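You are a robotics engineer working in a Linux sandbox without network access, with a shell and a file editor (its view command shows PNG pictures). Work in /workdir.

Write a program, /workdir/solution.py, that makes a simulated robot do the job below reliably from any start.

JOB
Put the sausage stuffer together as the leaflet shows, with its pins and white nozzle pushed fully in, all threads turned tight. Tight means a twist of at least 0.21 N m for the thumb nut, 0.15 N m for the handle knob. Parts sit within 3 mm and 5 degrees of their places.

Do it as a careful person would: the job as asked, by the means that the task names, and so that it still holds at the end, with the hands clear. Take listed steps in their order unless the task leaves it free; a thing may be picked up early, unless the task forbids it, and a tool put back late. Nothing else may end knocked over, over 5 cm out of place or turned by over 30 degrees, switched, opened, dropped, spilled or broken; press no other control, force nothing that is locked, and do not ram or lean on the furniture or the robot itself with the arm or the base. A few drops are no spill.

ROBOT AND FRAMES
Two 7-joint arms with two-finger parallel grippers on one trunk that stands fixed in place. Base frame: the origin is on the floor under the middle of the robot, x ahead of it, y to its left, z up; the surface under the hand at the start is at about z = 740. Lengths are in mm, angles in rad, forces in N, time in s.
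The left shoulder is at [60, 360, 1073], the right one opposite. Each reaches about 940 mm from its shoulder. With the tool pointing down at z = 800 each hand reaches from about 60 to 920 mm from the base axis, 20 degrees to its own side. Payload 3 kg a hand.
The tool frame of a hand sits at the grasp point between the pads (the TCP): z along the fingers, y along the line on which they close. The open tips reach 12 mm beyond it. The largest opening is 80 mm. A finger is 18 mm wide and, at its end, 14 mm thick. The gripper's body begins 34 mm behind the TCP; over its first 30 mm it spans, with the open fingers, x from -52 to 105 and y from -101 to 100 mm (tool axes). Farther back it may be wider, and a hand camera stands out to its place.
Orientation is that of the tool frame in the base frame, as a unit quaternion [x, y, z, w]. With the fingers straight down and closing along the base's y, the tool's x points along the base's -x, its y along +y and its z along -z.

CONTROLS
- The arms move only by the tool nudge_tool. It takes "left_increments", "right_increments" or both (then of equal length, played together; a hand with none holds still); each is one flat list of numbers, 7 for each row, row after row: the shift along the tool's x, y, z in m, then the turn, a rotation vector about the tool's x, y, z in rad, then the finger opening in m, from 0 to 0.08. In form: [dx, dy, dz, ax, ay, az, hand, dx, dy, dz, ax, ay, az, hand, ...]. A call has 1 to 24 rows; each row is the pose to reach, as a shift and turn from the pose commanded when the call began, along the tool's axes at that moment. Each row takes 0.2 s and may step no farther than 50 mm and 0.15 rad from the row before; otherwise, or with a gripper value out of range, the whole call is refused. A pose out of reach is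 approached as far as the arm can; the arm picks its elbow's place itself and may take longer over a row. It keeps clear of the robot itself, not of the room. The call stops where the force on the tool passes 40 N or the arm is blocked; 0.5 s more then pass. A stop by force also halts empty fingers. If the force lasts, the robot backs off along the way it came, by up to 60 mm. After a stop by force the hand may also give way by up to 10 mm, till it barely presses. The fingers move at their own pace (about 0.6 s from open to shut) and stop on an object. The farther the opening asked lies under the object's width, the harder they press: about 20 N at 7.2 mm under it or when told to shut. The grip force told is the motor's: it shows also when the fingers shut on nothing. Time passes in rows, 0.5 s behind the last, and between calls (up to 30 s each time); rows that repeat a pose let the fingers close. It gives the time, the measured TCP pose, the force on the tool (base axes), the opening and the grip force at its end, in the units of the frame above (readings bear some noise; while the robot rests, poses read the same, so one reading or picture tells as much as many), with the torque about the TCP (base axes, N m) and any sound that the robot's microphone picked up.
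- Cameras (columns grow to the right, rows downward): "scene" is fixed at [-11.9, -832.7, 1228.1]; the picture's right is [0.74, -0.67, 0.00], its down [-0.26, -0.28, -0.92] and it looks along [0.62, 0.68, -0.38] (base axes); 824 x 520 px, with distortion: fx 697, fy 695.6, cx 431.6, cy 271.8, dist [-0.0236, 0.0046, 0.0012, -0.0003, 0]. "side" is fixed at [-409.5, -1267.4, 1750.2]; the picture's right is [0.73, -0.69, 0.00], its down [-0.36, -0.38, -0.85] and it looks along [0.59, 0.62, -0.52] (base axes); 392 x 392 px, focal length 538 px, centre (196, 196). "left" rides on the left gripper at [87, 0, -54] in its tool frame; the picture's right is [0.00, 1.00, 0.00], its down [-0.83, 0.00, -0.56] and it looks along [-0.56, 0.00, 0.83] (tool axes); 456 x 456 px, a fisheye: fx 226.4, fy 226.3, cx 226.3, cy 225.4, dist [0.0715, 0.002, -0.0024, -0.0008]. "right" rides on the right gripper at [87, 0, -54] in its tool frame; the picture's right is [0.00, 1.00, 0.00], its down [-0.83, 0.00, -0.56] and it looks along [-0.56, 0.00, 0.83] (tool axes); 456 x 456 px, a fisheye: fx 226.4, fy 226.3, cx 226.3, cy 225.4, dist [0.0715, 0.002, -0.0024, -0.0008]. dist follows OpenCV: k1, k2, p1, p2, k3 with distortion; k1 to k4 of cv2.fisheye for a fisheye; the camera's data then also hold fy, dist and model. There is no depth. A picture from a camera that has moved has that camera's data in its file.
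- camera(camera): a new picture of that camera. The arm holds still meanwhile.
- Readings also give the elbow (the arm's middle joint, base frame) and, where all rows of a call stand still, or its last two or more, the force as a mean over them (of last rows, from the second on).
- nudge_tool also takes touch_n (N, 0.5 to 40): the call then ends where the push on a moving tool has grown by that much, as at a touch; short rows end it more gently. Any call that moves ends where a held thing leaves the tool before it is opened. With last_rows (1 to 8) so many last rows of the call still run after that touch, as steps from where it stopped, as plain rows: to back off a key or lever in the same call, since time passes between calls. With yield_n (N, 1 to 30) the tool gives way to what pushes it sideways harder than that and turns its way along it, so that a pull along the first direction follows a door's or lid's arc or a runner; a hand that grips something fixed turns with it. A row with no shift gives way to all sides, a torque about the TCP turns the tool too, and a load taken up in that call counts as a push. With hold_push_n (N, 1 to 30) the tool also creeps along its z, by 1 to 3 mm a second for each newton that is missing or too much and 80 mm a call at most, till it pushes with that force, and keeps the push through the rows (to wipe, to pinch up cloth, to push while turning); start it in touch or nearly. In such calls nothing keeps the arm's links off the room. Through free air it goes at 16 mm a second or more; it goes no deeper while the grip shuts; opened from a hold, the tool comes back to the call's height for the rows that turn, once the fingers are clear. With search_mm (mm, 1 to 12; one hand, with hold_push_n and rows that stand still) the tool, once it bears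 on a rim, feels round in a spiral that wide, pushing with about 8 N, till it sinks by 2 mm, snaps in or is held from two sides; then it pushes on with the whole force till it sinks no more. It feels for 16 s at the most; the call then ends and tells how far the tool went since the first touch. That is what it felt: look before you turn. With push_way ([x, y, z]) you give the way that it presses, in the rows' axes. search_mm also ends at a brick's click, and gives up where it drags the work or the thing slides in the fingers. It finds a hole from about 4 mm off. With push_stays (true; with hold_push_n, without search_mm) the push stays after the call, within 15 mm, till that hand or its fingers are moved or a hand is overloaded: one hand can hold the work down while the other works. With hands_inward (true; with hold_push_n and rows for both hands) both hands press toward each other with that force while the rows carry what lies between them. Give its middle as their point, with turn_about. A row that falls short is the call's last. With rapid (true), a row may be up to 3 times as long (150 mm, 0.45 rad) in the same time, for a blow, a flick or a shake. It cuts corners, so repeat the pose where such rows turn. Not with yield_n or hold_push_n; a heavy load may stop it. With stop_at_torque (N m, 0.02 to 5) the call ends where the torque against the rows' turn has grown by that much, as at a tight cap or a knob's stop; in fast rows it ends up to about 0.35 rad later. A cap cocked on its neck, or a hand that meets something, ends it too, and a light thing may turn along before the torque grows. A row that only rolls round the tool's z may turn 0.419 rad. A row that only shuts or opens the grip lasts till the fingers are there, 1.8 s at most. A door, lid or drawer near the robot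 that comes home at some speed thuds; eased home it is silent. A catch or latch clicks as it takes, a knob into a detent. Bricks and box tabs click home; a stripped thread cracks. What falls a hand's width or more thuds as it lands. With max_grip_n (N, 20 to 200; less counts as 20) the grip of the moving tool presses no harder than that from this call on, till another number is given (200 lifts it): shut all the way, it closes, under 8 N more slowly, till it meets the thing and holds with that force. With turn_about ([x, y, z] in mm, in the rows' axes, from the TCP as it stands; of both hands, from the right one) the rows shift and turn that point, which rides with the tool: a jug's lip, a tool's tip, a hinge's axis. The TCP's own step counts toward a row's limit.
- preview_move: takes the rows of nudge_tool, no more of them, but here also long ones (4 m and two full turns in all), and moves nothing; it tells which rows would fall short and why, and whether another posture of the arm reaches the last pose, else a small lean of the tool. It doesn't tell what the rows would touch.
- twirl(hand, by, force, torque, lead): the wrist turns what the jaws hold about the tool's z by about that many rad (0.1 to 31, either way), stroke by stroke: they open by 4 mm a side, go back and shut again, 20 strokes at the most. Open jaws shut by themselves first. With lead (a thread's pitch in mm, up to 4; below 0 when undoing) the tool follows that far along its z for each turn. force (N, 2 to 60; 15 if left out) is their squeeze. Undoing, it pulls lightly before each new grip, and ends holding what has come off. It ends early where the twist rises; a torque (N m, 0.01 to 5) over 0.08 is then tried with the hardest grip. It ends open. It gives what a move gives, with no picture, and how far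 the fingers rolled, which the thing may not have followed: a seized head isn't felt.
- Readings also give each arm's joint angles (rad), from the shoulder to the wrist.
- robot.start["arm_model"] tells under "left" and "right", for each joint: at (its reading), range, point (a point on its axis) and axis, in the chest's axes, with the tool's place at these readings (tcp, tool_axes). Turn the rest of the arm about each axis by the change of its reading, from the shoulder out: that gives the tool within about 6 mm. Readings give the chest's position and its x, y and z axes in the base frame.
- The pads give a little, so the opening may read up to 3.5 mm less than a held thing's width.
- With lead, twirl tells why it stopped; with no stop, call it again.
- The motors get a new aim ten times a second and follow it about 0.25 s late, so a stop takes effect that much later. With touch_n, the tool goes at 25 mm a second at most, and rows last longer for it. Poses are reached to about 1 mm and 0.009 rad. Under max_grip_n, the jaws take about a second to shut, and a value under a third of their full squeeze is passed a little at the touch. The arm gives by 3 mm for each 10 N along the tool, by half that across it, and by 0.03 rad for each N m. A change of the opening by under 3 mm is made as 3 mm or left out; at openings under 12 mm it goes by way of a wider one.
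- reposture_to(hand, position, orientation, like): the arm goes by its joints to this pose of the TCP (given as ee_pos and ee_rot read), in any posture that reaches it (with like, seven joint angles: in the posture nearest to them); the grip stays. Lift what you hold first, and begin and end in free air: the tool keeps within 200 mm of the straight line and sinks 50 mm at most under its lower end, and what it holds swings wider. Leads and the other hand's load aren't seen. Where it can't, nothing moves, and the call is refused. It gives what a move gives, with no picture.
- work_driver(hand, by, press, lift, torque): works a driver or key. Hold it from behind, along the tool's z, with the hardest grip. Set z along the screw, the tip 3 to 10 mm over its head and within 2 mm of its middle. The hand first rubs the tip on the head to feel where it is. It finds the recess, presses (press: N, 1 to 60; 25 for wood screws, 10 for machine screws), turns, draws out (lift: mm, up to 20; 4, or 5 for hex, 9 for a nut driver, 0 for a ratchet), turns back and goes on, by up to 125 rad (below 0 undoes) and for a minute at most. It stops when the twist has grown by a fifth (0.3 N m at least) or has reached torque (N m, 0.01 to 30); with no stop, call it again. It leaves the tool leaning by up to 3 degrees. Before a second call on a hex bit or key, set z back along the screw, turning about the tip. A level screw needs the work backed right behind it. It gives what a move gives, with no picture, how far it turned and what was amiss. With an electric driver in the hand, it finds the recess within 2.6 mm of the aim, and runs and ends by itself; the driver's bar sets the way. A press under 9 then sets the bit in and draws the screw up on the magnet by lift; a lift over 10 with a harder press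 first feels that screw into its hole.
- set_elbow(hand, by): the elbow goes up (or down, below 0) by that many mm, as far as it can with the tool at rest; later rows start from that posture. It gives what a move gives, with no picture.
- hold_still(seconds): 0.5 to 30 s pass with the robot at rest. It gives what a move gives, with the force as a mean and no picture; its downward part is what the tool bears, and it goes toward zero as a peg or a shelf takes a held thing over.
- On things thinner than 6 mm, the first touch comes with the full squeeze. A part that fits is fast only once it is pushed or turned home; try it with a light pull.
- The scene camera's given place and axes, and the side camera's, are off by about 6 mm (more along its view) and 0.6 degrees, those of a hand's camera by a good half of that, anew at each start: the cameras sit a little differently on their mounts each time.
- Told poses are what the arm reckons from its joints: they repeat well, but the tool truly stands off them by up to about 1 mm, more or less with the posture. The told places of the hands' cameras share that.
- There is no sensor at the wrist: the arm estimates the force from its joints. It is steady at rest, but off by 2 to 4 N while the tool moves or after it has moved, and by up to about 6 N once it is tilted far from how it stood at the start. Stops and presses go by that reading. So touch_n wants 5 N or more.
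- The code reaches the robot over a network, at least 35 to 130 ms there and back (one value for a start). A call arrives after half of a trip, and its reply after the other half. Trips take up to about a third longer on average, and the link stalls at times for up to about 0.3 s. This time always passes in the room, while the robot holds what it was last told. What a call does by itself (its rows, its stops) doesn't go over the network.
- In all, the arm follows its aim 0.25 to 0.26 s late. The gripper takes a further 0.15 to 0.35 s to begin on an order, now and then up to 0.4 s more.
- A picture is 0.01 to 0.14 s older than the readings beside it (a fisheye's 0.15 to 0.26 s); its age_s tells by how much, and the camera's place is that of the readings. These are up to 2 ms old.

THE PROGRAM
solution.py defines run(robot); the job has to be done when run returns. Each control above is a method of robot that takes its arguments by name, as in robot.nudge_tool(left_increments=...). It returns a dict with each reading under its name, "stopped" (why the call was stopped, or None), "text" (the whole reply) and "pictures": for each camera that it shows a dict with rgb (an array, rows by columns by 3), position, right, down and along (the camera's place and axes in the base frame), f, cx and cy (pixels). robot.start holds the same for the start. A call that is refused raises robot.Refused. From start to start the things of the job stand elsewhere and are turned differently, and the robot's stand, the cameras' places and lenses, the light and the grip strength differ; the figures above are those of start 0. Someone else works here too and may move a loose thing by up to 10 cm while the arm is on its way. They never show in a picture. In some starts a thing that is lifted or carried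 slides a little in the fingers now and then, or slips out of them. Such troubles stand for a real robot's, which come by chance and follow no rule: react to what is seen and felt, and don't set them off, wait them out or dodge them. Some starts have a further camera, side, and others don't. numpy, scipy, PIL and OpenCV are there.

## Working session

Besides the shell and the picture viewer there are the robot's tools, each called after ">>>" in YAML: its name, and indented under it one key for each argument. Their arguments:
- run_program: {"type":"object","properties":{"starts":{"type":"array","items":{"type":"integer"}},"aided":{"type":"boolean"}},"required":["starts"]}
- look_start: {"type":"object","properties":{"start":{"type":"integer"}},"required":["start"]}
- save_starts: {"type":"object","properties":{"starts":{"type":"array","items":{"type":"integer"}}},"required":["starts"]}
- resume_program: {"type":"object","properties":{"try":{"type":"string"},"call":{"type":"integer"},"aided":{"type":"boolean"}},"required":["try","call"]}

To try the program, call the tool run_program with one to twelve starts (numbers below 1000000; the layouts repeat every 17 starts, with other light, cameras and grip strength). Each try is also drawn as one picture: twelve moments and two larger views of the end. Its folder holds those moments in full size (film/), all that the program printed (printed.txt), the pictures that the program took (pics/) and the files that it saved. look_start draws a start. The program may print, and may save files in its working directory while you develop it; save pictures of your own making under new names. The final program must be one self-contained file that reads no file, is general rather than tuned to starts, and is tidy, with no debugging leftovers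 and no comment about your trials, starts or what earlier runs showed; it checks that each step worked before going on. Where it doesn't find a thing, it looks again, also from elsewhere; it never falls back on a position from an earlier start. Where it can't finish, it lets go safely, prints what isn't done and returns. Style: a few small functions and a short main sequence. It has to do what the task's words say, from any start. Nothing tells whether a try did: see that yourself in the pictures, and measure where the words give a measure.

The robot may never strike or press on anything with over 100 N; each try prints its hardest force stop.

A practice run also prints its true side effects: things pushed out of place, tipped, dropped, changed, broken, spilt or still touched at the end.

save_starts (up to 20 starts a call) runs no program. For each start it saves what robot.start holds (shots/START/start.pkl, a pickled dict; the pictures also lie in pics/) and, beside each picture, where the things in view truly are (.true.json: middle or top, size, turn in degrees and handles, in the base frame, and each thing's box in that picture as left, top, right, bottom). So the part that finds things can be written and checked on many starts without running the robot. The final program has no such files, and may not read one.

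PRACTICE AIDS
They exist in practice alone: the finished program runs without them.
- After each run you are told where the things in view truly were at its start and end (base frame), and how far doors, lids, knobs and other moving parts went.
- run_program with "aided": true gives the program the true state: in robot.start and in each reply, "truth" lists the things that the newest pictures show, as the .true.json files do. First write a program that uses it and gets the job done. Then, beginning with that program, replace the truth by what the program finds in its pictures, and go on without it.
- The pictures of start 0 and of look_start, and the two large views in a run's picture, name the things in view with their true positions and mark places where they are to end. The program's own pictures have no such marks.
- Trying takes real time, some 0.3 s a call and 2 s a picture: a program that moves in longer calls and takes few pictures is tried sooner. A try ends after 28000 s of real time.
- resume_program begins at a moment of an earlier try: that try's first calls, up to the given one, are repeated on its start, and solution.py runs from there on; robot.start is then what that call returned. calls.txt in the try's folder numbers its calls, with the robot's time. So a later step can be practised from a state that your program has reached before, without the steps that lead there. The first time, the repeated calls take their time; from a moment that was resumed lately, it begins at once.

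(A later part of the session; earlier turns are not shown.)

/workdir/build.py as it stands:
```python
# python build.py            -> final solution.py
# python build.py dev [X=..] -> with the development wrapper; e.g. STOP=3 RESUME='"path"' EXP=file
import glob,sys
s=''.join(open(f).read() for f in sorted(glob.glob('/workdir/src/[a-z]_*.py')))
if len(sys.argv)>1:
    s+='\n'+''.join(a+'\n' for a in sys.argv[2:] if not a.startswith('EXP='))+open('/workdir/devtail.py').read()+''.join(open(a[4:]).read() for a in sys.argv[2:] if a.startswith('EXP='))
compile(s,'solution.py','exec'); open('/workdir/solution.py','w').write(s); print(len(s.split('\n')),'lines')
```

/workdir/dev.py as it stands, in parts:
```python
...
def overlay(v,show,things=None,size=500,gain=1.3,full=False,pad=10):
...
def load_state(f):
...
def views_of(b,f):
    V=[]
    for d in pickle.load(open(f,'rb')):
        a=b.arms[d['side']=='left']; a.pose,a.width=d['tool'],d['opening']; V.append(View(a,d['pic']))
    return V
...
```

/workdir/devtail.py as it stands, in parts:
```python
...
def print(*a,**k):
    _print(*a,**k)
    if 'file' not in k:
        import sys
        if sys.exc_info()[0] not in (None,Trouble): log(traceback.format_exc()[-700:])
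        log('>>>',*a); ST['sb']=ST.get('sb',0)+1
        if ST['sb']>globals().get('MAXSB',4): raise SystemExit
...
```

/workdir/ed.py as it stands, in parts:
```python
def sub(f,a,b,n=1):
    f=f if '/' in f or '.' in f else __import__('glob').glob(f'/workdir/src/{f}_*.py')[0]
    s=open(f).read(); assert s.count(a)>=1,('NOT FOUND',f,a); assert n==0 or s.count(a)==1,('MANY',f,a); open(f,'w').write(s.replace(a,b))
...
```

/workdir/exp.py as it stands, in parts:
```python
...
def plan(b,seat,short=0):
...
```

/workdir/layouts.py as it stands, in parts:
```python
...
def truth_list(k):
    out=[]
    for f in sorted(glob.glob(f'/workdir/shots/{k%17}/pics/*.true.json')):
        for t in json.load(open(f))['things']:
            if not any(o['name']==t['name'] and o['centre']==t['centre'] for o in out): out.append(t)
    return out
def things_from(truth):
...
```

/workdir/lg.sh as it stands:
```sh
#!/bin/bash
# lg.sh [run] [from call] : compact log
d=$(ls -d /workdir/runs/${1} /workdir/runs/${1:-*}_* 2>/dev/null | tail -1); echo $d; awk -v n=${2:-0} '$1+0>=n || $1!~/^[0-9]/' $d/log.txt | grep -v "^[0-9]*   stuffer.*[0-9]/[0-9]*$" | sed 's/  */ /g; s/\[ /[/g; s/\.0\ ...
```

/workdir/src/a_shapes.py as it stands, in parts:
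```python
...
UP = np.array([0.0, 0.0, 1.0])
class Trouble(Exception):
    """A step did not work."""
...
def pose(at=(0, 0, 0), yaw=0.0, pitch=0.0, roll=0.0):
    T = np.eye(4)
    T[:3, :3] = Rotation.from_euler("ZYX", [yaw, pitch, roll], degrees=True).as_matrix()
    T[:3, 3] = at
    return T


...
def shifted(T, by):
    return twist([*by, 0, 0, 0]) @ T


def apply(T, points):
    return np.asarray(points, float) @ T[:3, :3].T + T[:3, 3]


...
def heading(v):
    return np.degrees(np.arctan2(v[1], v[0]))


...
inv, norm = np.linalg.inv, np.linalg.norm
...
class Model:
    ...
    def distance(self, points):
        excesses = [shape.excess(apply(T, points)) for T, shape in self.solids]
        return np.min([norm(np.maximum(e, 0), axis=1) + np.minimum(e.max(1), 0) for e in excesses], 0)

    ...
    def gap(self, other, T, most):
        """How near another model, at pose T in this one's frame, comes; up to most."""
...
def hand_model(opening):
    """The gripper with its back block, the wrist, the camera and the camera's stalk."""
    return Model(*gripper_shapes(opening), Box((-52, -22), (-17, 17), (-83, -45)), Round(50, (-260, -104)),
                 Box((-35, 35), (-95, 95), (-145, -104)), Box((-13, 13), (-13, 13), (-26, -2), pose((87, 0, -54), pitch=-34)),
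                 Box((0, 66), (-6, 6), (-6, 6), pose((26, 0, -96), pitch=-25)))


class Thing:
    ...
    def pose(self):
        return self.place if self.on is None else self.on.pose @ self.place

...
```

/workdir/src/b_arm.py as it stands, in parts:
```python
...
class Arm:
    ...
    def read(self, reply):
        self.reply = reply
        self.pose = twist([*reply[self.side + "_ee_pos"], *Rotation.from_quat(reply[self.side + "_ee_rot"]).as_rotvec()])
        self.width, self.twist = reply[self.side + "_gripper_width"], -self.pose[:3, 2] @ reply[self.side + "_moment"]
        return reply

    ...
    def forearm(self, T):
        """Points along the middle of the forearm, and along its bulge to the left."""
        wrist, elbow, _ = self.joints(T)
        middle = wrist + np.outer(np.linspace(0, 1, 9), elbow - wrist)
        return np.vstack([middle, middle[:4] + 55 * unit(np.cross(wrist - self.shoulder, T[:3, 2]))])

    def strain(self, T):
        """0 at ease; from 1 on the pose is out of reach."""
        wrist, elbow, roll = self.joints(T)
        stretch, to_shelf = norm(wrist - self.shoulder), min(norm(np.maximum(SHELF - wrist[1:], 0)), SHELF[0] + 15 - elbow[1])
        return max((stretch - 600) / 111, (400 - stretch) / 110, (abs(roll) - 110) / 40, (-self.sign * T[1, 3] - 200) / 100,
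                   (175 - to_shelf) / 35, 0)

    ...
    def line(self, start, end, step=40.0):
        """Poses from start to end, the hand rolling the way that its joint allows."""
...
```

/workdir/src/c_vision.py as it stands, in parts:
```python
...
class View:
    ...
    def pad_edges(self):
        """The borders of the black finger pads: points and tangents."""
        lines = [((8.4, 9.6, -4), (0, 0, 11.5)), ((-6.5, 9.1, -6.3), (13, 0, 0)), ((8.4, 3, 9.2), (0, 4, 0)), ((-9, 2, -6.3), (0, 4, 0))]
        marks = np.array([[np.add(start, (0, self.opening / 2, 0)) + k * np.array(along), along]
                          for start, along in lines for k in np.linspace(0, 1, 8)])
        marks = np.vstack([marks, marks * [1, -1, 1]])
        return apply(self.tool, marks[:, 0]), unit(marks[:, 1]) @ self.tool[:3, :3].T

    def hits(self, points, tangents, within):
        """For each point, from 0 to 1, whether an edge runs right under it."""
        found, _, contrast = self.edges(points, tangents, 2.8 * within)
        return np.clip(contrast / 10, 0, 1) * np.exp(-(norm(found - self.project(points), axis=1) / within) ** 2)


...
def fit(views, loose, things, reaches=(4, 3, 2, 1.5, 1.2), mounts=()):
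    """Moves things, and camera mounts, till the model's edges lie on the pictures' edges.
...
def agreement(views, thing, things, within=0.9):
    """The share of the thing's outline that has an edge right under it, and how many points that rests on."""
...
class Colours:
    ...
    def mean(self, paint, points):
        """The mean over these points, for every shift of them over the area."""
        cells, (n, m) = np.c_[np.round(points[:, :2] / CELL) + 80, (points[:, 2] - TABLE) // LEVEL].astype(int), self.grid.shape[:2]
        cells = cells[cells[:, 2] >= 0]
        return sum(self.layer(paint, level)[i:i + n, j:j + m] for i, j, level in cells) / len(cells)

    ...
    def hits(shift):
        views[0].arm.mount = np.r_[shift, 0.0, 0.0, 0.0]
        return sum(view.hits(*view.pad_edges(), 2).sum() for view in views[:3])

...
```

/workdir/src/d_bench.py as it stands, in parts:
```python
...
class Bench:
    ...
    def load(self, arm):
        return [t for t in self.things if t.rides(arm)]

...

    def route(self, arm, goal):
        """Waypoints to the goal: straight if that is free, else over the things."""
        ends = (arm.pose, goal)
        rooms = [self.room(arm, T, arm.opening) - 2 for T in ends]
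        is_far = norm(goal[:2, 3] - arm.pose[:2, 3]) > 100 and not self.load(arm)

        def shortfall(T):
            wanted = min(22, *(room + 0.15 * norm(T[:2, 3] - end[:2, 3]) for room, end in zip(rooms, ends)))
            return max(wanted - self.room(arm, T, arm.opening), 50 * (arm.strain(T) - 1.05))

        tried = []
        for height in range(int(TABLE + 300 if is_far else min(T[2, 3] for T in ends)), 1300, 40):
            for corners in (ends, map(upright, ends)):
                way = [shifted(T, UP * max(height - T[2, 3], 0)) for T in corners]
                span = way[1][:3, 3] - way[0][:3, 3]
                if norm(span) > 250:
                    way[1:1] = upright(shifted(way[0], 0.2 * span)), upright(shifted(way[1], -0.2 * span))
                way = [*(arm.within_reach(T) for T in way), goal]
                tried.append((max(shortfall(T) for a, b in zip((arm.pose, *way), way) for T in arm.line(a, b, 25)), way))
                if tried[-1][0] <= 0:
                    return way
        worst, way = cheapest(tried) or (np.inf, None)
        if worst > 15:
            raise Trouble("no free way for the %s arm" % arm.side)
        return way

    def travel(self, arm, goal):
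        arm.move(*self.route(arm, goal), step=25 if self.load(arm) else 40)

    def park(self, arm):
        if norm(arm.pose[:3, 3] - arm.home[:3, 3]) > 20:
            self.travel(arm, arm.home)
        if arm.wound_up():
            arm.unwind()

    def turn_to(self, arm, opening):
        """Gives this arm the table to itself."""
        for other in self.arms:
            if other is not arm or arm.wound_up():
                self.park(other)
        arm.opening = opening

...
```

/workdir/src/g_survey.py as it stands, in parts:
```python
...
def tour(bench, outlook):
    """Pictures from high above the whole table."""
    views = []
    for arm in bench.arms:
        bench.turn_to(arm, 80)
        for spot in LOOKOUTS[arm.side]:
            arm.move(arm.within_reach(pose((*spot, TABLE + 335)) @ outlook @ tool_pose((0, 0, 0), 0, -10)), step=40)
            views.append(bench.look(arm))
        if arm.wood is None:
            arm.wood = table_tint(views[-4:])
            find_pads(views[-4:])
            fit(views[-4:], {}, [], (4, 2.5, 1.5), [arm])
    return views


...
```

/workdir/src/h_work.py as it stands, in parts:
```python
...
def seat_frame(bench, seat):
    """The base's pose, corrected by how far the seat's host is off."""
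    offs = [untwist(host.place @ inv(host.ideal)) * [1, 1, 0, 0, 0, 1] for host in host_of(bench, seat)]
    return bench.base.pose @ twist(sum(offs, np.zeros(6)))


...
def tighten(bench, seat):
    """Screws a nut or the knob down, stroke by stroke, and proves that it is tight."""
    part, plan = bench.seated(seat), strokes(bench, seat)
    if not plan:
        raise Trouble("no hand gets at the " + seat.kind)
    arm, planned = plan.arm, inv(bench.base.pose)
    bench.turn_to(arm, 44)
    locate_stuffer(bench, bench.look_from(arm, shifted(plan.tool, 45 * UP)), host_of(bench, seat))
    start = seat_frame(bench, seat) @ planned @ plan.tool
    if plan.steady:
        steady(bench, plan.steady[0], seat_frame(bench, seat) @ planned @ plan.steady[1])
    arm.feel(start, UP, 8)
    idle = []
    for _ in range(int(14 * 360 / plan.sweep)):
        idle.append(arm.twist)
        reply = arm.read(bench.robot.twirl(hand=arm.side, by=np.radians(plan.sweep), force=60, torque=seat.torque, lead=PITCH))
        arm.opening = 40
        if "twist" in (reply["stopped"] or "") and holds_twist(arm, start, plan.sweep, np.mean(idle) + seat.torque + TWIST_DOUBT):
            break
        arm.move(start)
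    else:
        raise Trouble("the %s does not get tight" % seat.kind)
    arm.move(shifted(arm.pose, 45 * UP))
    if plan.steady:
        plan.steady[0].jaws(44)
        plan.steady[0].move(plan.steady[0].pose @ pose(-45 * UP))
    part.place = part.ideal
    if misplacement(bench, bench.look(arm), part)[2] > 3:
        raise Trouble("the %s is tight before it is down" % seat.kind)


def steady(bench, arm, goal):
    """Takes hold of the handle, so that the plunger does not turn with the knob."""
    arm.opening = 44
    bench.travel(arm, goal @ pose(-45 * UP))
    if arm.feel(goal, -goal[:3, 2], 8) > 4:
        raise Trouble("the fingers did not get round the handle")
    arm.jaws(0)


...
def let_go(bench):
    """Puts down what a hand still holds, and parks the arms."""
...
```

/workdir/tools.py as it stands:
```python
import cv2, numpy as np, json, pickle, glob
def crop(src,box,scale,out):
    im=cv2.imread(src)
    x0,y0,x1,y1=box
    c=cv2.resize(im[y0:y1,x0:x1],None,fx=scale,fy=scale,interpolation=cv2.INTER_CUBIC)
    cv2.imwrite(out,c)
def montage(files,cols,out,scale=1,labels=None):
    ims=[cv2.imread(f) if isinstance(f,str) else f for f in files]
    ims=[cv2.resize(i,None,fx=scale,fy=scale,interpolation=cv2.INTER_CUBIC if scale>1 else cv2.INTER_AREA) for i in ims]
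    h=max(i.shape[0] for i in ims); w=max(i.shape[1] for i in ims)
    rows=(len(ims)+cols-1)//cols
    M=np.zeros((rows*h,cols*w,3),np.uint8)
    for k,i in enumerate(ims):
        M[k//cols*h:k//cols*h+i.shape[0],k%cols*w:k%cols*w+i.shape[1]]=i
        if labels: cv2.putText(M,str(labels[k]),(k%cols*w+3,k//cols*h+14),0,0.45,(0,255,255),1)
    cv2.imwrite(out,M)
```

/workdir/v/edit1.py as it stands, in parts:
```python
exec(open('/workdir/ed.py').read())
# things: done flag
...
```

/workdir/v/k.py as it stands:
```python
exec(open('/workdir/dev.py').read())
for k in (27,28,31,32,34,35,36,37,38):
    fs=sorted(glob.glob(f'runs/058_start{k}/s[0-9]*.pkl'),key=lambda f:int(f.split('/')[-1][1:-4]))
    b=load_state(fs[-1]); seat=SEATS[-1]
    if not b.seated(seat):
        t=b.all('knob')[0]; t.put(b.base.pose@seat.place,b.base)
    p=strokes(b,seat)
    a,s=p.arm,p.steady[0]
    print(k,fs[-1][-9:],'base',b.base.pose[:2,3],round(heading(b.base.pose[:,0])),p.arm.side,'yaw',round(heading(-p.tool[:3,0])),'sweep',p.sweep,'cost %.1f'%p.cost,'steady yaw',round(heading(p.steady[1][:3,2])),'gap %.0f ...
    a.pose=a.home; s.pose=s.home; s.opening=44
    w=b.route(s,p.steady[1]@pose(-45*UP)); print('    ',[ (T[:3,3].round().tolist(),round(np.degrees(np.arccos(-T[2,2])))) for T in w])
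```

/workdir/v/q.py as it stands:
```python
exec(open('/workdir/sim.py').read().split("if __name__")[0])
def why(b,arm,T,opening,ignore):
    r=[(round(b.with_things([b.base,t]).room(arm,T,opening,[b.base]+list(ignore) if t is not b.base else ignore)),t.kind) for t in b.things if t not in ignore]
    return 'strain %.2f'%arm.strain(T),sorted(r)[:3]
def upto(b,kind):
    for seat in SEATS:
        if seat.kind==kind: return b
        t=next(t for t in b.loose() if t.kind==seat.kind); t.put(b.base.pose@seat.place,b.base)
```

```bash
cd /workdir; export OMP_NUM_THREADS=1; cat ed.py; cat > v/e1.py <<'E'
exec(open('/workdir/ed.py').read())
sub('d','''    def route(self, arm, goal):
        """Waypoints to the goal: straight if that is free, else over the things."""
        ends = (arm.pose, goal)
        rooms = [self.room(arm, T, arm.opening) - 2 for T in ends]
        is_far = norm(goal[:2, 3] - arm.pose[:2, 3]) > 100 and not self.load(arm)

        def shortfall(T):
            wanted = min(22, *(room + 0.15 * norm(T[:2, 3] - end[:2, 3]) for room, end in zip(rooms, ends)))
            return max(wanted - self.room(arm, T, arm.opening), 50 * (arm.strain(T) - 1.05))
''','''    def route(self, arm, goal):
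        """Waypoints to the goal: straight if that is free, else over the things and the other arm."""
        ends, other = (arm.pose, goal), self.arms[arm is self.arms[0]]
        is_far = norm(goal[:2, 3] - arm.pose[:2, 3]) > 100 and not self.load(arm)

        def room(T):
            return min(self.room(arm, T, arm.opening), arm.gap(T, other, other.pose))

        def shortfall(T):
            wanted = min(22, *(least + 0.15 * norm(T[:2, 3] - end[:2, 3]) for least, end in zip(rooms, ends)))
            return max(wanted - room(T), 50 * (arm.strain(T) - 1.05))
''')
sub('d','''        tried = []
''','''        rooms, tried = [room(T) - 2 for T in ends], []
''')
sub('b','''    def strain(self, T):''','''    def gap(self, T, other, P):
        """How far this arm at pose T stays from the other one at pose P."""
        hand, mine, theirs = hand_model(44), self.forearm(T), other.forearm(P)
        return min(hand.gap(hand, inv(T) @ P, 30), norm(mine[:, None] - theirs, axis=2).min() - 130,
                   hand.distance(np.vstack([apply(inv(T), theirs), apply(inv(P), mine)])).min() - 65)

    def strain(self, T):''')
sub('h','''        steady(bench, plan.steady[0], seat_frame(bench, seat) @ planned @ plan.steady[1])
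''','''        steady(bench, plan.steady[0], seat_frame(bench, seat) @ planned @ plan.steady[1])
        bench.travel(arm, shifted(start, 45 * UP))
''')
sub('h','''        raise Trouble("the %s is tight before it is down" % seat.kind)
''','''        raise Trouble("the %s is tight before it is down" % seat.kind)
    if plan.steady:
        let_go(bench)
''')
sub('h','''    arm.opening = 44
    bench.travel''','''    bench.turn_to(arm, 44)
    bench.travel''')
sub('h','''    for arm in bench.arms:
        bench.park(arm)
''','''    for arm in sorted(bench.arms, key=lambda arm: -arm.pose[2, 3]):
        bench.park(arm)
''')
E
python v/e1.py
cat >> v/k.py <<'E'
    s.pose=p.steady[1]; a.opening=44; w=b.route(a,shifted(p.tool,45*UP)); print('    ',[ (T[:3,3].round().tolist(),round(heading(-T[:3,0]))) for T in w], 'gaps',[round(a.gap(p.tool@pose(yaw=y),s,s.pose)) for y in np.linspace(-10,p.sweep+10,6)], 'way',[round(a.gap(T,s,s.pose)) for x,y in zip((a.pose,*w),w) for T in a.line(x,y,60)][-14:])
E
python v/k.py
```

```text
def sub(f,a,b,n=1):
    f=f if '/' in f or '.' in f else __import__('glob').glob(f'/workdir/src/{f}_*.py')[0]
    s=open(f).read(); assert s.count(a)>=1,('NOT FOUND',f,a); assert n==0 or s.count(a)==1,('MANY',f,a); open(f,'w').write(s.replace(a,b))
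def between(f,a,b,new):
    f=f if '/' in f or '.' in f else __import__('glob').glob(f'/workdir/src/{f}_*.py')[0]
    s=open(f).read(); i=s.index(a); j=s.index(b,i+1) if b else len(s); open(f,'w').write(s[:i]+new+s[j:])
27 s1078.pkl base [599.43 -31.3 ] 55 left yaw -80 sweep 90 cost 5.9 steady yaw 55 gap 267 wrist [ 391. -186. 1009.] elbow [ 314. -520. 1202.] strain 0.19
     [([560.0, -570.0, 1100.0], 0), ([558.0, -476.0, 1088.0], 0), ([553.0, -194.0, 1052.0], 0), ([551.0, -101.0, 1040.0], 67), ([551.0, -101.0, 977.0], 67)]
     [([680.0, 330.0, 1250.0], 0), ([664.0, 258.0, 1208.0], 0), ([616.0, 41.0, 1082.0], -80), ([600.0, -32.0, 1040.0], -80), ([600.0, -32.0, 1032.0], -80)] gaps [2, 12, 13, 13, 12, 2] way [30, 30, 30, 30, 30, 30, 30, 30, 30, 30, 30, 30, 30, 29]
28 /s758.pkl base [725.3  -39.95] -82 left yaw -37 sweep 90 cost 8.9 steady yaw 98 gap 284 wrist [ 671. -282. 1044.] elbow [ 352. -494. 1133.] strain 0.15
     [([560.0, -570.0, 1100.0], 0), ([595.0, -481.0, 1088.0], 0), ([702.0, -213.0, 1052.0], 0), ([737.0, -124.0, 1040.0], 67), ([737.0, -124.0, 977.0], 67)]
     [([680.0, 330.0, 1250.0], 0), ([689.0, 256.0, 1208.0], 0), ([716.0, 34.0, 1082.0], -37), ([717.0, -35.0, 1040.0], -37), ([725.0, -40.0, 1032.0], -37)] gaps [2, 12, 13, 13, 12, 2] way [30, 30, 30, 30, 30, 30, 30, 30, 30, 30, 30, 29]
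31 /s988.pkl base [ 738.65 -203.3 ] 5 right yaw -175 sweep 45 cost 7.6 steady yaw 5 gap 166 wrist [ 492. -138. 1024.] elbow [ 158.   51. 1111.] strain 0.55
     [([680.0, 330.0, 1250.0], 0), ([675.0, 222.0, 1208.0], 0), ([659.0, -103.0, 1082.0], 0), ([654.0, -211.0, 1040.0], 67), ([654.0, -211.0, 977.0], 67)]
     [([560.0, -570.0, 1100.0], 0), ([596.0, -497.0, 1088.0], 0), ([703.0, -277.0, 1052.0], -175), ([738.0, -204.0, 1040.0], -175), ([738.0, -204.0, 1032.0], -175)] gaps [13, 14, 12, 13, 10, 2] way [30, 30, 30, 30, 30, 30, 30, 30, 30, 30, 27, 30, 30, 30]
32 /s614.pkl base [716.5  -54.41] -105 left yaw -60 sweep 90 cost 9.4 steady yaw 75 gap 267 wrist [ 572. -262. 1032.] elbow [ 321. -539. 1153.] strain 0.00
     [([560.0, -570.0, 1100.0], 0), ([587.0, -483.0, 1088.0], 0), ([668.0, -223.0, 1052.0], 0), ([695.0, -136.0, 1040.0], 67), ([695.0, -136.0, 977.0], 67)]
     [([680.0, 330.0, 1250.0], 0), ([687.0, 253.0, 1208.0], 0), ([709.0, 23.0, 1082.0], -60), ([708.0, -49.0, 1040.0], -60), ([717.0, -54.0, 1033.0], -60)] gaps [2, 12, 13, 13, 12, 2] way [30, 30, 30, 30, 30, 30, 30, 30, 30, 30, 30, 30, 30, 29]
34 /s761.pkl base [ 642.1  -148.01] -90 left yaw -45 sweep 90 cost 8.9 steady yaw 90 gap 286 wrist [ 555. -380. 1045.] elbow [ 256. -606. 1163.] strain 0.00
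     [([560.0, -570.0, 1100.0], 0), ([577.0, -503.0, 1088.0], 0), ([626.0, -300.0, 1052.0], 0), ([643.0, -233.0, 1040.0], 67), ([643.0, -233.0, 977.0], 67)]
     [([680.0, 330.0, 1250.0], 0), ([672.0, 234.0, 1208.0], 0), ([650.0, -53.0, 1082.0], -45), ([635.0, -142.0, 1040.0], -45), ([642.0, -148.0, 1032.0], -45)] gaps [2, 12, 13, 13, 12, 2] way [30, 30, 30, 30, 30, 30, 30, 30, 30, 30, 30, 30, 29]
35 /s759.pkl base [ 643.8  -141.72] -88 left yaw -43 sweep 90 cost 8.5 steady yaw 92 gap 287 wrist [ 564. -376. 1047.] elbow [ 263. -600. 1162.] strain 0.00
     [([560.0, -570.0, 1100.0], 0), ([577.0, -501.0, 1088.0], 0), ([629.0, -295.0, 1052.0], 0), ([647.0, -226.0, 1040.0], 67), ([647.0, -226.0, 977.0], 67)]
     [([680.0, 330.0, 1250.0], 0), ([673.0, 236.0, 1208.0], 0), ([651.0, -47.0, 1082.0], -43), ([644.0, -142.0, 1040.0], -43), ([644.0, -142.0, 1033.0], -43)] gaps [2, 12, 13, 13, 12, 2] way [30, 30, 30, 30, 30, 30, 30, 30, 30, 30, 30, 29]
36 /s840.pkl base [ 551.01 -113.34] 123 left yaw -12 sweep 90 cost 3.7 steady yaw 123 gap 306 wrist [ 603. -348. 1061.] elbow [ 295. -563. 1175.] strain 0.00
     [([560.0, -570.0, 1100.0], 0), ([567.0, -493.0, 1088.0], 0), ([590.0, -261.0, 1052.0], 0), ([597.0, -184.0, 1040.0], 67), ([597.0, -184.0, 977.0], 67)]
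     [([680.0, 330.0, 1250.0], 0), ([654.0, 241.0, 1208.0], 0), ([576.0, -25.0, 1082.0], -12), ([551.0, -113.0, 1040.0], -12), ([551.0, -113.0, 1032.0], -12)] gaps [2, 12, 13, 13, 12, 2] way [30, 30, 30, 30, 30, 30, 30, 30, 30, 30, 30, 29]
37 /s829.pkl base [650.54 -29.69] -175 right yaw -175 sweep 45 cost 5.2 steady yaw 5 gap 188 wrist [ 403.   36. 1023.] elbow [  38.   48. 1167.] strain 0.31
     [([680.0, 330.0, 1250.0], 0), ([657.0, 257.0, 1208.0], 0), ([589.0, 36.0, 1082.0], 0), ([566.0, -37.0, 1040.0], 67), ([566.0, -37.0, 977.0], 67)]
     [([560.0, -570.0, 1100.0], 0), ([578.0, -462.0, 1088.0], 0), ([632.0, -138.0, 1052.0], -175), ([650.0, -30.0, 1040.0], -175), ([650.0, -30.0, 1032.0], -175)] gaps [13, 14, 12, 13, 10, 2] way [30, 30, 30, 30, 30, 30, 30, 30, 30, 30, 30, 30, 30, 30]
38 /s821.pkl base [551.12 -17.23] -171 right yaw -171 sweep 45 cost 5.8 steady yaw 9 gap 179 wrist [ 303.   32. 1033.] elbow [ -62.   73. 1172.] strain 0.48
     [([680.0, 330.0, 1250.0], 0), ([638.0, 258.0, 1208.0], 0), ([510.0, 41.0, 1082.0], 0), ([468.0, -31.0, 1040.0], 67), ([468.0, -31.0, 977.0], 67)]
     [([560.0, -570.0, 1100.0], 0), ([558.0, -459.0, 1088.0], 0), ([553.0, -128.0, 1052.0], -171), ([551.0, -17.0, 1040.0], -171), ([551.0, -17.0, 1033.0], -171)] gaps [13, 14, 12, 13, 10, 2] way [30, 30, 30, 30, 30, 30, 30, 30, 30, 30, 30, 30, 30, 30]
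```

```bash
cd /workdir; ls runs/058_start38/m7* runs/058_start31/m8*; sed -n 750,753p runs/058_start38/calls.txt | cut -c1-150; python build.py dev RESUME='"/workdir/runs/058_start38/m751.pkl"' MAXSB=2
```

```text
runs/058_start31/m813.pkl
runs/058_start38/m719.pkl
runs/058_start38/m751.pkl
750 1622.4 s hold_still
751 1622.5 s camera
752 1628.2 s nudge_tool
753 1630.4 s nudge_tool
1731 lines
```

>>> resume_program:
  try: "058_start38"
  call: 751
  aided: true

```text
start 38: the program ran to its end; ended at 2186 s after 186 calls; force stops 0; side effects: none; picture: runs/059_start38/film.png
truly, at the start (base frame, mm): stuffer base middle [552.0, -14.0, 768.0], turned -171.0 degrees; column middle [686.0, 276.0, 834.0], turned -102.0 degrees; lock pin middle [431.0, 132.0, 748.0], turned -62.0 degrees; column middle [675.0, 222.0, 834.0], turned -102.0 degrees; lock pin middle [580.0, 116.0, 748.0], turned 85.0 degrees; stuffer barrel middle [575.0, -247.0, 797.0], turned 8.0 degrees; wide nozzle middle [608.0, 244.0, 770.0], turned -83.0 degrees; plunger middle [667.0, -421.0, 850.0], turned -65.0 degrees; barrel cover middle [431.0, -297.0, 754.0], turned 171.0 degrees; cross bar middle [521.0, 269.0, 746.0], turned 87.0 degrees; plunger handle middle [430.0, 226.0, 748.0], turned 43.0 degrees; narrow nozzle middle [664.0, 170.0, 827.0], turned -102.0 degrees; thumb nut middle [419.0, -196.0, 751.0], turned -114.0 degrees; thumb nut middle [359.0, -189.0, 751.0], turned -90.0 degrees; handle knob middle [579.0, -420.0, 752.0], turned 156.0 degrees; leaflet middle [858.0, -119.0, 873.0], turned -98.0 degrees
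truly, at the end (base frame, mm): stuffer base middle [552.0, -13.0, 768.0], turned -171.0 degrees; column middle [465.0, -31.0, 844.0], turned -172.0 degrees; lock pin middle [637.0, 8.0, 780.0], turned -171.0 degrees; column middle [639.0, -4.0, 844.0], turned 8.0 degrees; lock pin middle [464.0, -18.0, 780.0], turned -172.0 degrees; stuffer barrel middle [550.0, -4.0, 813.0], turned -171.0 degrees; wide nozzle middle [536.0, 84.0, 778.0], turned -70.0 degrees; plunger middle [552.0, -18.0, 870.0], turned -125.0 degrees; barrel cover middle [552.0, -17.0, 878.0], turned -91.0 degrees; cross bar middle [553.0, -18.0, 912.0], turned -171.0 degrees; plunger handle middle [553.0, -17.0, 958.0], turned 9.0 degrees; narrow nozzle middle [495.0, -77.0, 813.0], turned -126.0 degrees; thumb nut middle [465.0, -31.0, 929.0], turned -137.0 degrees; thumb nut middle [639.0, -4.0, 929.0], turned -60.0 degrees; handle knob middle [552.0, -18.0, 978.0], turned 69.0 degrees
Setback: the white nozzle is not in its place
The stuffer is put together.
```

```bash
cd /workdir; ./lg.sh 059_start38 0 250 60; grep -h "TRUE.*white" runs/058_start3[2458]/log.txt | cut -c1-200
```

```text
/workdir/runs/059_start38
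751 STEP 13 knob
755 stuffer [2.5 -1.6 0.4 -0.1] 0.47/1361 plunger [-0.2 -0.4 -0.8 0 0 0] 0.00/0 col 0.00
760 feel left 0.9 free F [-0.9 0.1 2.1]
764 feel left 0.1 free F [-3.4 -0.7 -0.1]
861 twirl the twist at the wrist rose to the torque asked for
868 twist True need 0.31 [(0.01, 40.0), (0.19, 27.2), (0.19, 27.2), (0.53, 27.2), (0.6, 27.2)]
873 stuffer [-0.3 -0.2 -0.4 0.1] 0.52/1718 knob [0.8 -0.9 0.1 0.1 0.2 0] 0.48/162 col 0.60
873 TRUE knob [0.5 -1 238] y-120 t0 z226.0;
883 stuffer [-2.7 3 0.4 0] 0.42/1133 white nozzle [0 -2.4 0.9 0.5 0.2 0] 0.22/427 col 0.66
883 TRUE barrel [0.3 -15.2 73] y0 t0 z16.0; white nozzle [0.3 -104.3 38] y100 t92 z21.0;
883 >>> Setback: the white nozzle is not in its place
886 unwind left
912 SURVEY done t 2147/3125 [1.2 1.7 6.1 -0 0.1 -0.1] [-0.2 -0.2 0.6 0.3 0.3 0.1]
916 stuffer [-2.2 -0.6 0 -0.2] 0.62/1143 white nozzle [-0.5 0.2 3.2 -0 0.1 0] 0.72/425 col 0.61
916 TRUE barrel [0.3 -15.2 73] y0 t0 z16.0; white nozzle [0.3 -104.3 38] y100 t92 z21.0;
918 feel left 0.2 free F [1.4 0.9 1.2]
920 feel left 8.6 touch F [1 2.1 1.4]
925 stuffer [-0.2 0 -0.3 0] 0.66/1153 white nozzle [-0.1 0.4 2.2 -0.3 0 -0] 0.75/425 col 0.59
925 TRUE barrel [0.6 -13.2 73] y0 t0 z16.0; white nozzle [0.5 -103.3 38] y105 t92 z21.0;
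927 feel left 0 free F [-0.1 -0.6 -1.6]
929 feel left 9.5 touch F [-0.4 0.4 -1.2]
934 stuffer [0.2 0.1 0.1 -0.1] 0.66/1160 white nozzle [0 0.3 2 -0.2 -0 -0] 0.73/425 col 0.59
934 TRUE barrel [0.6 -13.2 73] y0 t0 z16.0; white nozzle [0.6 -102.3 38] y101 t92 z21.0;
937 >>> The stuffer is put together.
937 END t 2186/3159 cpu 8 mem 166
315   TRUE barrel [  0.7 -14.2  73.0] y0 t0 z16.0; white nozzle [   1.0 -104.2   37.0] y16 t94 z16.0;
724   TRUE barrel [  0.7 -14.2  73.0] y0 t0 z16.0; white nozzle [  -0.0 -104.4   37.0] y13 t94 z14.0;
733   TRUE barrel [  0.4 -13.2  73.0] y0 t0 z16.0; white nozzle [   1.7 -102.9   37.0] y13 t94 z14.0;
742   TRUE barrel [  0.4 -13.2  73.0] y0 t0 z16.0; white nozzle [   1.7 -102.9   37.0] y13 t94 z14.0;
394   TRUE barrel [  0.0 -15.0  73.0] y0 t0 z16.0; white nozzle [  -0.0 -104.0   38.0] y176 t92 z15.0;
879   TRUE barrel [  0.0 -14.0  73.0] y0 t0 z16.0; white nozzle [  -0.0 -104.0   38.0] y176 t93 z15.0;
888   TRUE barrel [  0.0 -14.0  73.0] y0 t0 z16.0; white nozzle [  -0.0 -103.0   38.0] y176 t93 z15.0;
897   TRUE barrel [  0.0 -14.0  73.0] y0 t0 z16.0; white nozzle [   1.0 -103.0   38.0] y176 t93 z15.0;
443   TRUE barrel [  0.7 -14.0  73.0] y0 t0 z16.0; white nozzle [  -0.5 -104.0   37.0] y166 t94 z14.0;
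864   TRUE barrel [ -0.3 -14.0  73.0] y-1 t0 z16.0; white nozzle [  -0.5 -104.0   37.0] y166 t94 z14.0;
873   TRUE barrel [  0.7 -14.0  73.0] y0 t0 z16.0; white nozzle [   0.5 -104.1   37.0] y167 t94 z14.0;
406   TRUE barrel [  0.4 -14.2  73.0] y1 t0 z16.0; white nozzle [   1.3 -104.4   38.0] y98 t92 z21.0;
```

View /workdir/runs/059_start38/film.png

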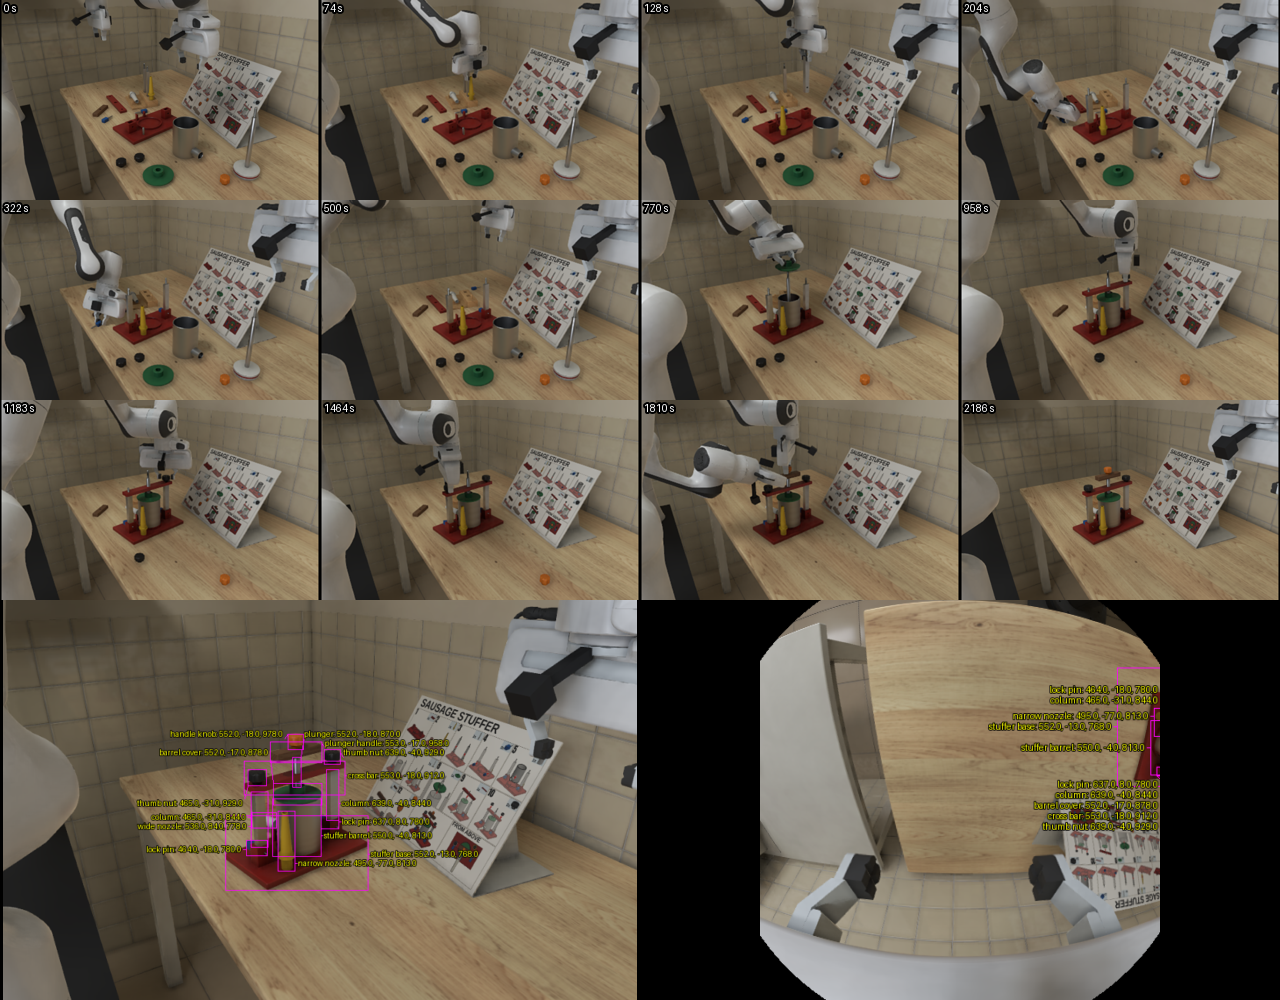

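```bash
cd /workdir; export OMP_NUM_THREADS=1; ./lg.sh 058_start30 0 200 40; ls runs/058_start30; cat v/sv.py; cat v/mm.py; cat layouts.py
```

```text
/workdir/runs/058_start30
29 search barrel False [0 0 0] up 1.00 0.00/0 col 0.13 e [698 -336 740] t0
29 search pin False [0 0 0] up 1.00 0.00/0 col 0.00 e [473 -99 748] t0
29 search nut False [0 0 0] up 1.00 0.00/0 col 0.00 e [546 -203 740] t0
55 search barrel False [0 0 0] up 1.00 0.00/0 col 0.14 e [698 -336 740] t0
55 search pin False [0 0 0] up 1.00 0.00/0 col 0.00 e [473 -99 748] t0
55 search nut False [0 0 0] up 1.00 0.00/0 col 0.00 e [546 -203 740] t0
81 search barrel False [0 0 0] up 1.00 0.00/0 col 0.12 e [698 -336 740] t0
81 search pin True [492.2 -305.2 748] up -0.00 0.47/1136 col 0.48 e [1 2 0] t0
81 search nut False [0 0 0] up 1.00 0.00/0 col 0.00 e [546 -203 740] t0
81 SURVEY done t 136/240 [-1.5 1.9 -9.5 -0.2 -0.3 -0.2] [-1.6 1.1 -3.6 0.2 -0.4 -0.2]
81 >>> Setback: cannot find the barrel, nut
107 search barrel False [0 0 0] up 1.00 0.00/0 col 0.14 e [698 -336 740] t0
107 search pin False [492.8 -305.4 748] up -0.00 0.49/379 col 0.49 e [0 2 0] t0
107 search nut False [0 0 0] up 1.00 0.00/0 col 0.00 e [546 -203 740] t0
131 ELBOW [237.9, 415.1, 1341.2] [679.3, 280.5, 1074.8]
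133 search barrel False [0 0 0] up 1.00 0.00/0 col 0.14 e [698 -336 740] t0
133 search pin False [493.8 -306.1 748] up -0.00 0.46/733 col 0.51 e [-1 3 0] t0
133 search nut False [0 0 0] up 1.00 0.00/0 col 0.00 e [546 -203 740] t0
134 unwind left
148 unwind right
161 search barrel False [0 0 0] up 1.00 0.00/0 col 0.11 e [698 -336 740] t0
161 search nut False [0 0 0] up 1.00 0.00/0 col 0.00 e [546 -203 740] t0
161 SURVEY done t 263/343 [-1.5 1.9 -9.5 -0.2 -0.3 -0.2] [-1.6 1.1 -3.6 0.2 -0.4 -0.2]
161 >>> Setback: cannot find the barrel, nut
187 search barrel False [0 0 0] up 1.00 0.00/0 col 0.15 e [698 -336 740] t0
187 search pin False [493 -305.3 748] up -0.00 0.51/386 col 0.48 e [0 2 0] t0
187 search nut False [614.8 -565.7 740] up 1.00 0.47/169 col 0.54 e [5 6 0] t0
187 search nut False [0 0 0] up 1.00 0.00/0 col 0.00 e [546 -203 740] t0
213 search barrel False [0 0 0] up 1.00 0.00/0 col 0.14 e [698 -336 740] t0
213 search nut False [614.8 -565.8 740] up 1.00 0.39/307 col 0.51 e [5 6 0] t0
213 search nut False [0 0 0] up 1.00 0.00/0 col 0.00 e [546 -203 740] t0
239 search barrel False [0 0 0] up 1.00 0.00/0 col 0.12 e [698 -336 740] t0
239 search nut False [613.8 -563.9 740] up 1.00 0.37/486 col 0.47 e [6 4 0] t0
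239 search nut False [0 0 0] up 1.00 0.00/0 col 0.00 e [546 -203 740] t0
239 SURVEY done t 387/438 [-1.5 1.9 -9.5 -0.2 -0.3 -0.2] [-1.6 1.1 -3.6 0.2 -0.4 -0.2]
239 >>> Setback: cannot find the barrel, nut, nut
265 search barrel False [0 0 0] up 1.00 0.00/0 col 0.13 e [698 -336 740] t0
265 search pin False [493.3 -306.3 748] up -0.00 0.48/375 col 0.49 e [-0 3 0] t0
265 search nut False [614.7 -565.8 740] up 1.00 0.48/170 col 0.54 e [5 6 0] t0
265 search nut False [0 0 0] up 1.00 0.00/0 col 0.00 e [546 -203 740] t0
calls.txt
film
film.png
log.txt
pics
printed.txt
s161.pkl
s239.pkl
s319.pkl
s397.pkl
s477.pkl
s81.pkl
solution.py
views161.pkl
views239.pkl
views319.pkl
views397.pkl
views477.pkl
views81.pkl
exec(open('/workdir/v/c.py').read())
import sys
rows=[]
for d in sorted(glob.glob('/workdir/runs/05[45]_start*'))[int(sys.argv[1])::2]:
    k=int(d.split('start')[1]); f=first(d,'views'); b=load_state(f.replace('views','s')); V=views_of(b,f)
    for t in b.things:
        rows.append((t.kind,k,'pos',*agreement(V,t,b.things),colouring(V,t,b.things)[0]))
    for kind in ('nut','knob','pin','handle','white nozzle','column','cover','barrel','plunger','bar','yellow nozzle'):
        t=Thing(kind,pose()); find(t,V,b.things+[t],rests(kind)[:2])
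        rows.append((kind,k,'neg',*agreement(V,t,b.things+[t]),colouring(V,t,b.things+[t])[0]))
    pickle.dump(rows,open('/workdir/v/sv%s.pkl'%sys.argv[1],'wb'))
exec(open('/workdir/v/c.py').read())
rows=[]
for b,t,u in cases('m',None):
    v=b.view; locate_stuffer(b,v,{t:LET_GO},CLOSING_IN[1:],0); a=agreement([v],t,b.things); c=.4 if t.kind=='column' else colouring([v],t,b.things)[0]
    rows.append((a[0]+.3*min(c,.6),t.kind,b.tag,a[0],a[1],c,norm(apply(t.pose,t.model.middle)-u['centre'])))
for r in sorted(rows)[:14]: print(r[1:3],np.array([r[0],*r[3:]]))
err=[]
for kind in('pin','barrel'):
  for b,t,u in cases('l',kind):
    fit([b.view],{t:FLAT},b.things,CLOSING_IN); turn_right([b.view],t,b.things)
    if shows([b.view],t,b.things): err.append((round(norm((apply(t.pose,t.model.middle)-u['centre'])[:2]),1),kind,b.tag))
    else: print('not shown',kind,b.tag,u['tilt'])
print(sorted(err)[-6:]); err=[]
for d in sorted(glob.glob('/workdir/runs/05[45]_start*')):
    k=int(d.split('start')[1]); f=first(d,'views'); b=load_state(f.replace('views','s')); V=views_of(b,f); TL=truth_list(k)
    t=b.all('barrel')[0]; u=[u for u in TL if 'stuffer barrel'==u['name']][0]; t.place=t.place@pose(yaw=77); turn_right(V,t,b.things); err.append(round(wrap(heading(t.pose[:,0])-u['yaw']),1))
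print(err)
import json,glob
NAMES={'stuffer base':'base','column':'column','lock pin':'pin','stuffer barrel':'barrel','wide nozzle':'white nozzle','narrow nozzle':'yellow nozzle','plunger':'plunger','barrel cover':'cover','cross bar':'bar','plunger handle':'handle','thumb nut':'nut','handle knob':'knob','parts holder':'holder'}
def truth_list(k):
    out=[]
    for f in sorted(glob.glob(f'/workdir/shots/{k%17}/pics/*.true.json')):
        for t in json.load(open(f))['things']:
            if not any(o['name']==t['name'] and o['centre']==t['centre'] for o in out): out.append(t)
    return out
def things_from(truth):
    T=[]
    for t in truth:
        kind=NAMES.get(t['name'],'leaflet' if 'leaf' in t['name'] or 'instr' in t['name'] else None)
        if kind is None: print('unknown',t); continue
        P=pose((*t['centre'][:2],t['foot_top_z'][0]),t['yaw'])
        if kind=='base': P=P@pose((0,4,0))
        if kind=='barrel': P=P@pose((0,14.5,0))
        if kind=='pin': P=P@pose((0,0,8))@LYING
        if kind in('column','white nozzle','yellow nozzle'): continue
        T.append(Thing(kind,P))
        if kind=='holder':
            h=T[-1]
            T+=[Thing(k,p,h) for k,p in HOLDER_LOAD]
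    return T
```

```bash
cd /workdir; export OMP_NUM_THREADS=1; cat v/c.py; cat > v/s30.py <<'E'
exec(open('/workdir/dev.py').read())
d='/workdir/runs/058_start30'; b=load_state(d+'/s81.pkl'); V=views_of(b,d+'/views81.pkl')
print(V[0].lens['f'],V[0].lens['cx'],V[0].lens['cy'],V[0].lens['dist'],V[4].lens['f'],V[4].lens['dist'],V[0].rgb.shape)
T=things_from(truth_list(30))
def rep(tag):
    print(tag,*[np.r_[a.mount[:3],np.degrees(a.mount[3:])] for a in b.arms])
    for s in('right','left'):
        W=[v for v in V if v.arm.side==s]
        print('  ',s,'pads %.2f'%np.mean([v.hits(*v.pad_edges(),1).mean() for v in W]),' '.join('%s %.2f/%d'%(t.kind[:4],*agreement(W,t,T)) for t in T))
rep('run')
fit(V,{t:(1,1,0,0,0,1) for t in T if t.on is None and t.kind!='leaflet'},T,(8,6,4,3,2,1.5,1.2),b.arms)
rep('truth')
cv2.imwrite('/workdir/v/a.png',montage([overlay(V[i],T,T,size=640,full=True) for i in(0,1,2,5)],2))
E
python v/s30.py
```

```text
exec(open('/workdir/v/q.py').read())
import re
def cases(prefix,kind,run='055'):
    """(start, call, bench, thing, truth entry) for the logged looks at this kind"""
    for d in sorted(glob.glob(f'/workdir/runs/{run}_start*'),key=lambda d:int(d.split('start')[1])):
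        for line in open(d+'/log.txt'):
            m=re.match(r'(\d+)   locate ([a-z ]+?) \[',line) if prefix=='l' else re.match(r'(\d+)   held',line) if prefix=='h' else re.match(r'(\d+)   TRUE',line)
            if not m or (prefix=='l' and kind and m.group(2)!=kind): continue
            f=f'{d}/{prefix}{m.group(1)}.pkl'
            if not os.path.exists(f): continue
            b=load_state(f); b.truth=pickle.load(open(f,'rb'))['truth']; b.tag='%s/%s'%(d.split('start')[1],m.group(1))
            if prefix=='l': t=min(b.all(m.group(2)),key=lambda t:norm((t.pose-b.view.tool)[:2,3]))
            elif prefix=='h': t=b.load(b.view.arm)[0]
            else: t=min([t for t in b.things if t.on is b.base and t.kind==SEATS[pickle.load(open(f,'rb'))['k']].kind],key=lambda t:norm((t.pose-b.view.tool)[:2,3]))
            if kind and t.kind!=kind: continue
            U=[u for u in b.truth if NAMES.get(u['name'])==t.kind]
            u=min(U,key=lambda u:norm(apply(t.pose,t.model.middle)-u['centre'])) if U else None
            yield b,t,u
def true_pose(t,u):
    P=pose((*u['centre'][:2],u['foot_top_z'][0]),u['yaw'])
    if t.kind=='base': P=P@pose((0,4,0))
    if t.kind=='barrel': P=P@pose((0,14.5,0))
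    if t.kind=='pin': P=P@pose((0,0,8))@LYING
    return P
def cut(v,t,size=200,pad=12,gain=1.3):
    px=v.project(apply(t.pose,t.model.cloud)); c=(px.min(0)+px.max(0))/2; r=np.ptp(px,axis=0).max()/2+pad; s=size/2/r
    im=cv2.warpAffine(v.rgb,np.array([[s,0,-(c[0]-r)*s],[0,s,-(c[1]-r)*s]]),(size,size),flags=cv2.INTER_CUBIC)
    return (255*np.clip(im/255,0,1)**(1/gain)).astype(np.uint8)[::-1,::-1,::-1].copy()
226.4 226.3 225.4 [ 0.07  0.   -0.   -0.  ] 226.4 [ 0.07  0.   -0.   -0.  ] (456, 456, 3)
run [-1.54  1.89 -9.5  -0.18 -0.3  -0.19] [-1.62  1.11 -3.56  0.22 -0.38 -0.22]
   right pads 0.42 base 0.36/6552 pin 0.31/480 pin 0.36/794 barr 0.33/2789 plun 0.28/2661 cove 0.32/1609 bar 0.42/749 hand 0.45/262 nut 0.34/443 nut 0.30/499 knob 0.36/379 hold 0.40/359 colu 0.51/192 colu 0.46/347 yell 0.40/464 whit 0.41/310
   left pads 0.67 base 0.60/6503 pin 0.48/623 pin 0.59/356 barr 0.58/670 plun 0.73/196 cove 0.67/470 bar 0.60/2092 hand 0.59/1034 nut 0.62/310 nut 0.80/15 knob 0.70/184 hold 0.68/1219 colu 0.50/1899 colu 0.56/1851 yell 0.51/1573 whit 0.62/1621
truth [ 1.95  4.33 -2.17 -0.18 -0.16 -0.28] [-1.14  0.63 -3.9   0.14 -0.27 -0.23]
   right pads 0.54 base 0.68/6595 pin 0.61/483 pin 0.50/782 barr 0.61/2781 plun 0.78/2680 cove 0.72/1546 bar 0.77/734 hand 0.78/258 nut 0.71/459 nut 0.72/493 knob 0.81/389 hold 0.71/363 colu 0.65/212 colu 0.67/367 yell 0.57/444 whit 0.65/313
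   left pads 0.63 base 0.67/6492 pin 0.59/615 pin 0.71/354 barr 0.67/670 plun 0.78/201 cove 0.69/457 bar 0.76/2092 hand 0.77/1033 nut 0.71/309 nut 0.75/15 knob 0.77/187 hold 0.79/1222 colu 0.60/1900 colu 0.63/1852 yell 0.56/1575 whit 0.68/1621Traceback (most recent call last):
  File "/workdir/v/s30.py", line 13, in <module>
    cv2.imwrite('/workdir/v/a.png',montage([overlay(V[i],T,T,size=640,full=True) for i in(0,1,2,5)],2))
                                   ~~~~~~~^^^^^^^^^^^^^^^^^^^^^^^^^^^^^^^^^^^^^^^^^^^^^^^^^^^^^^^^^^^^
TypeError: montage() missing 1 required positional argument: 'out'
```

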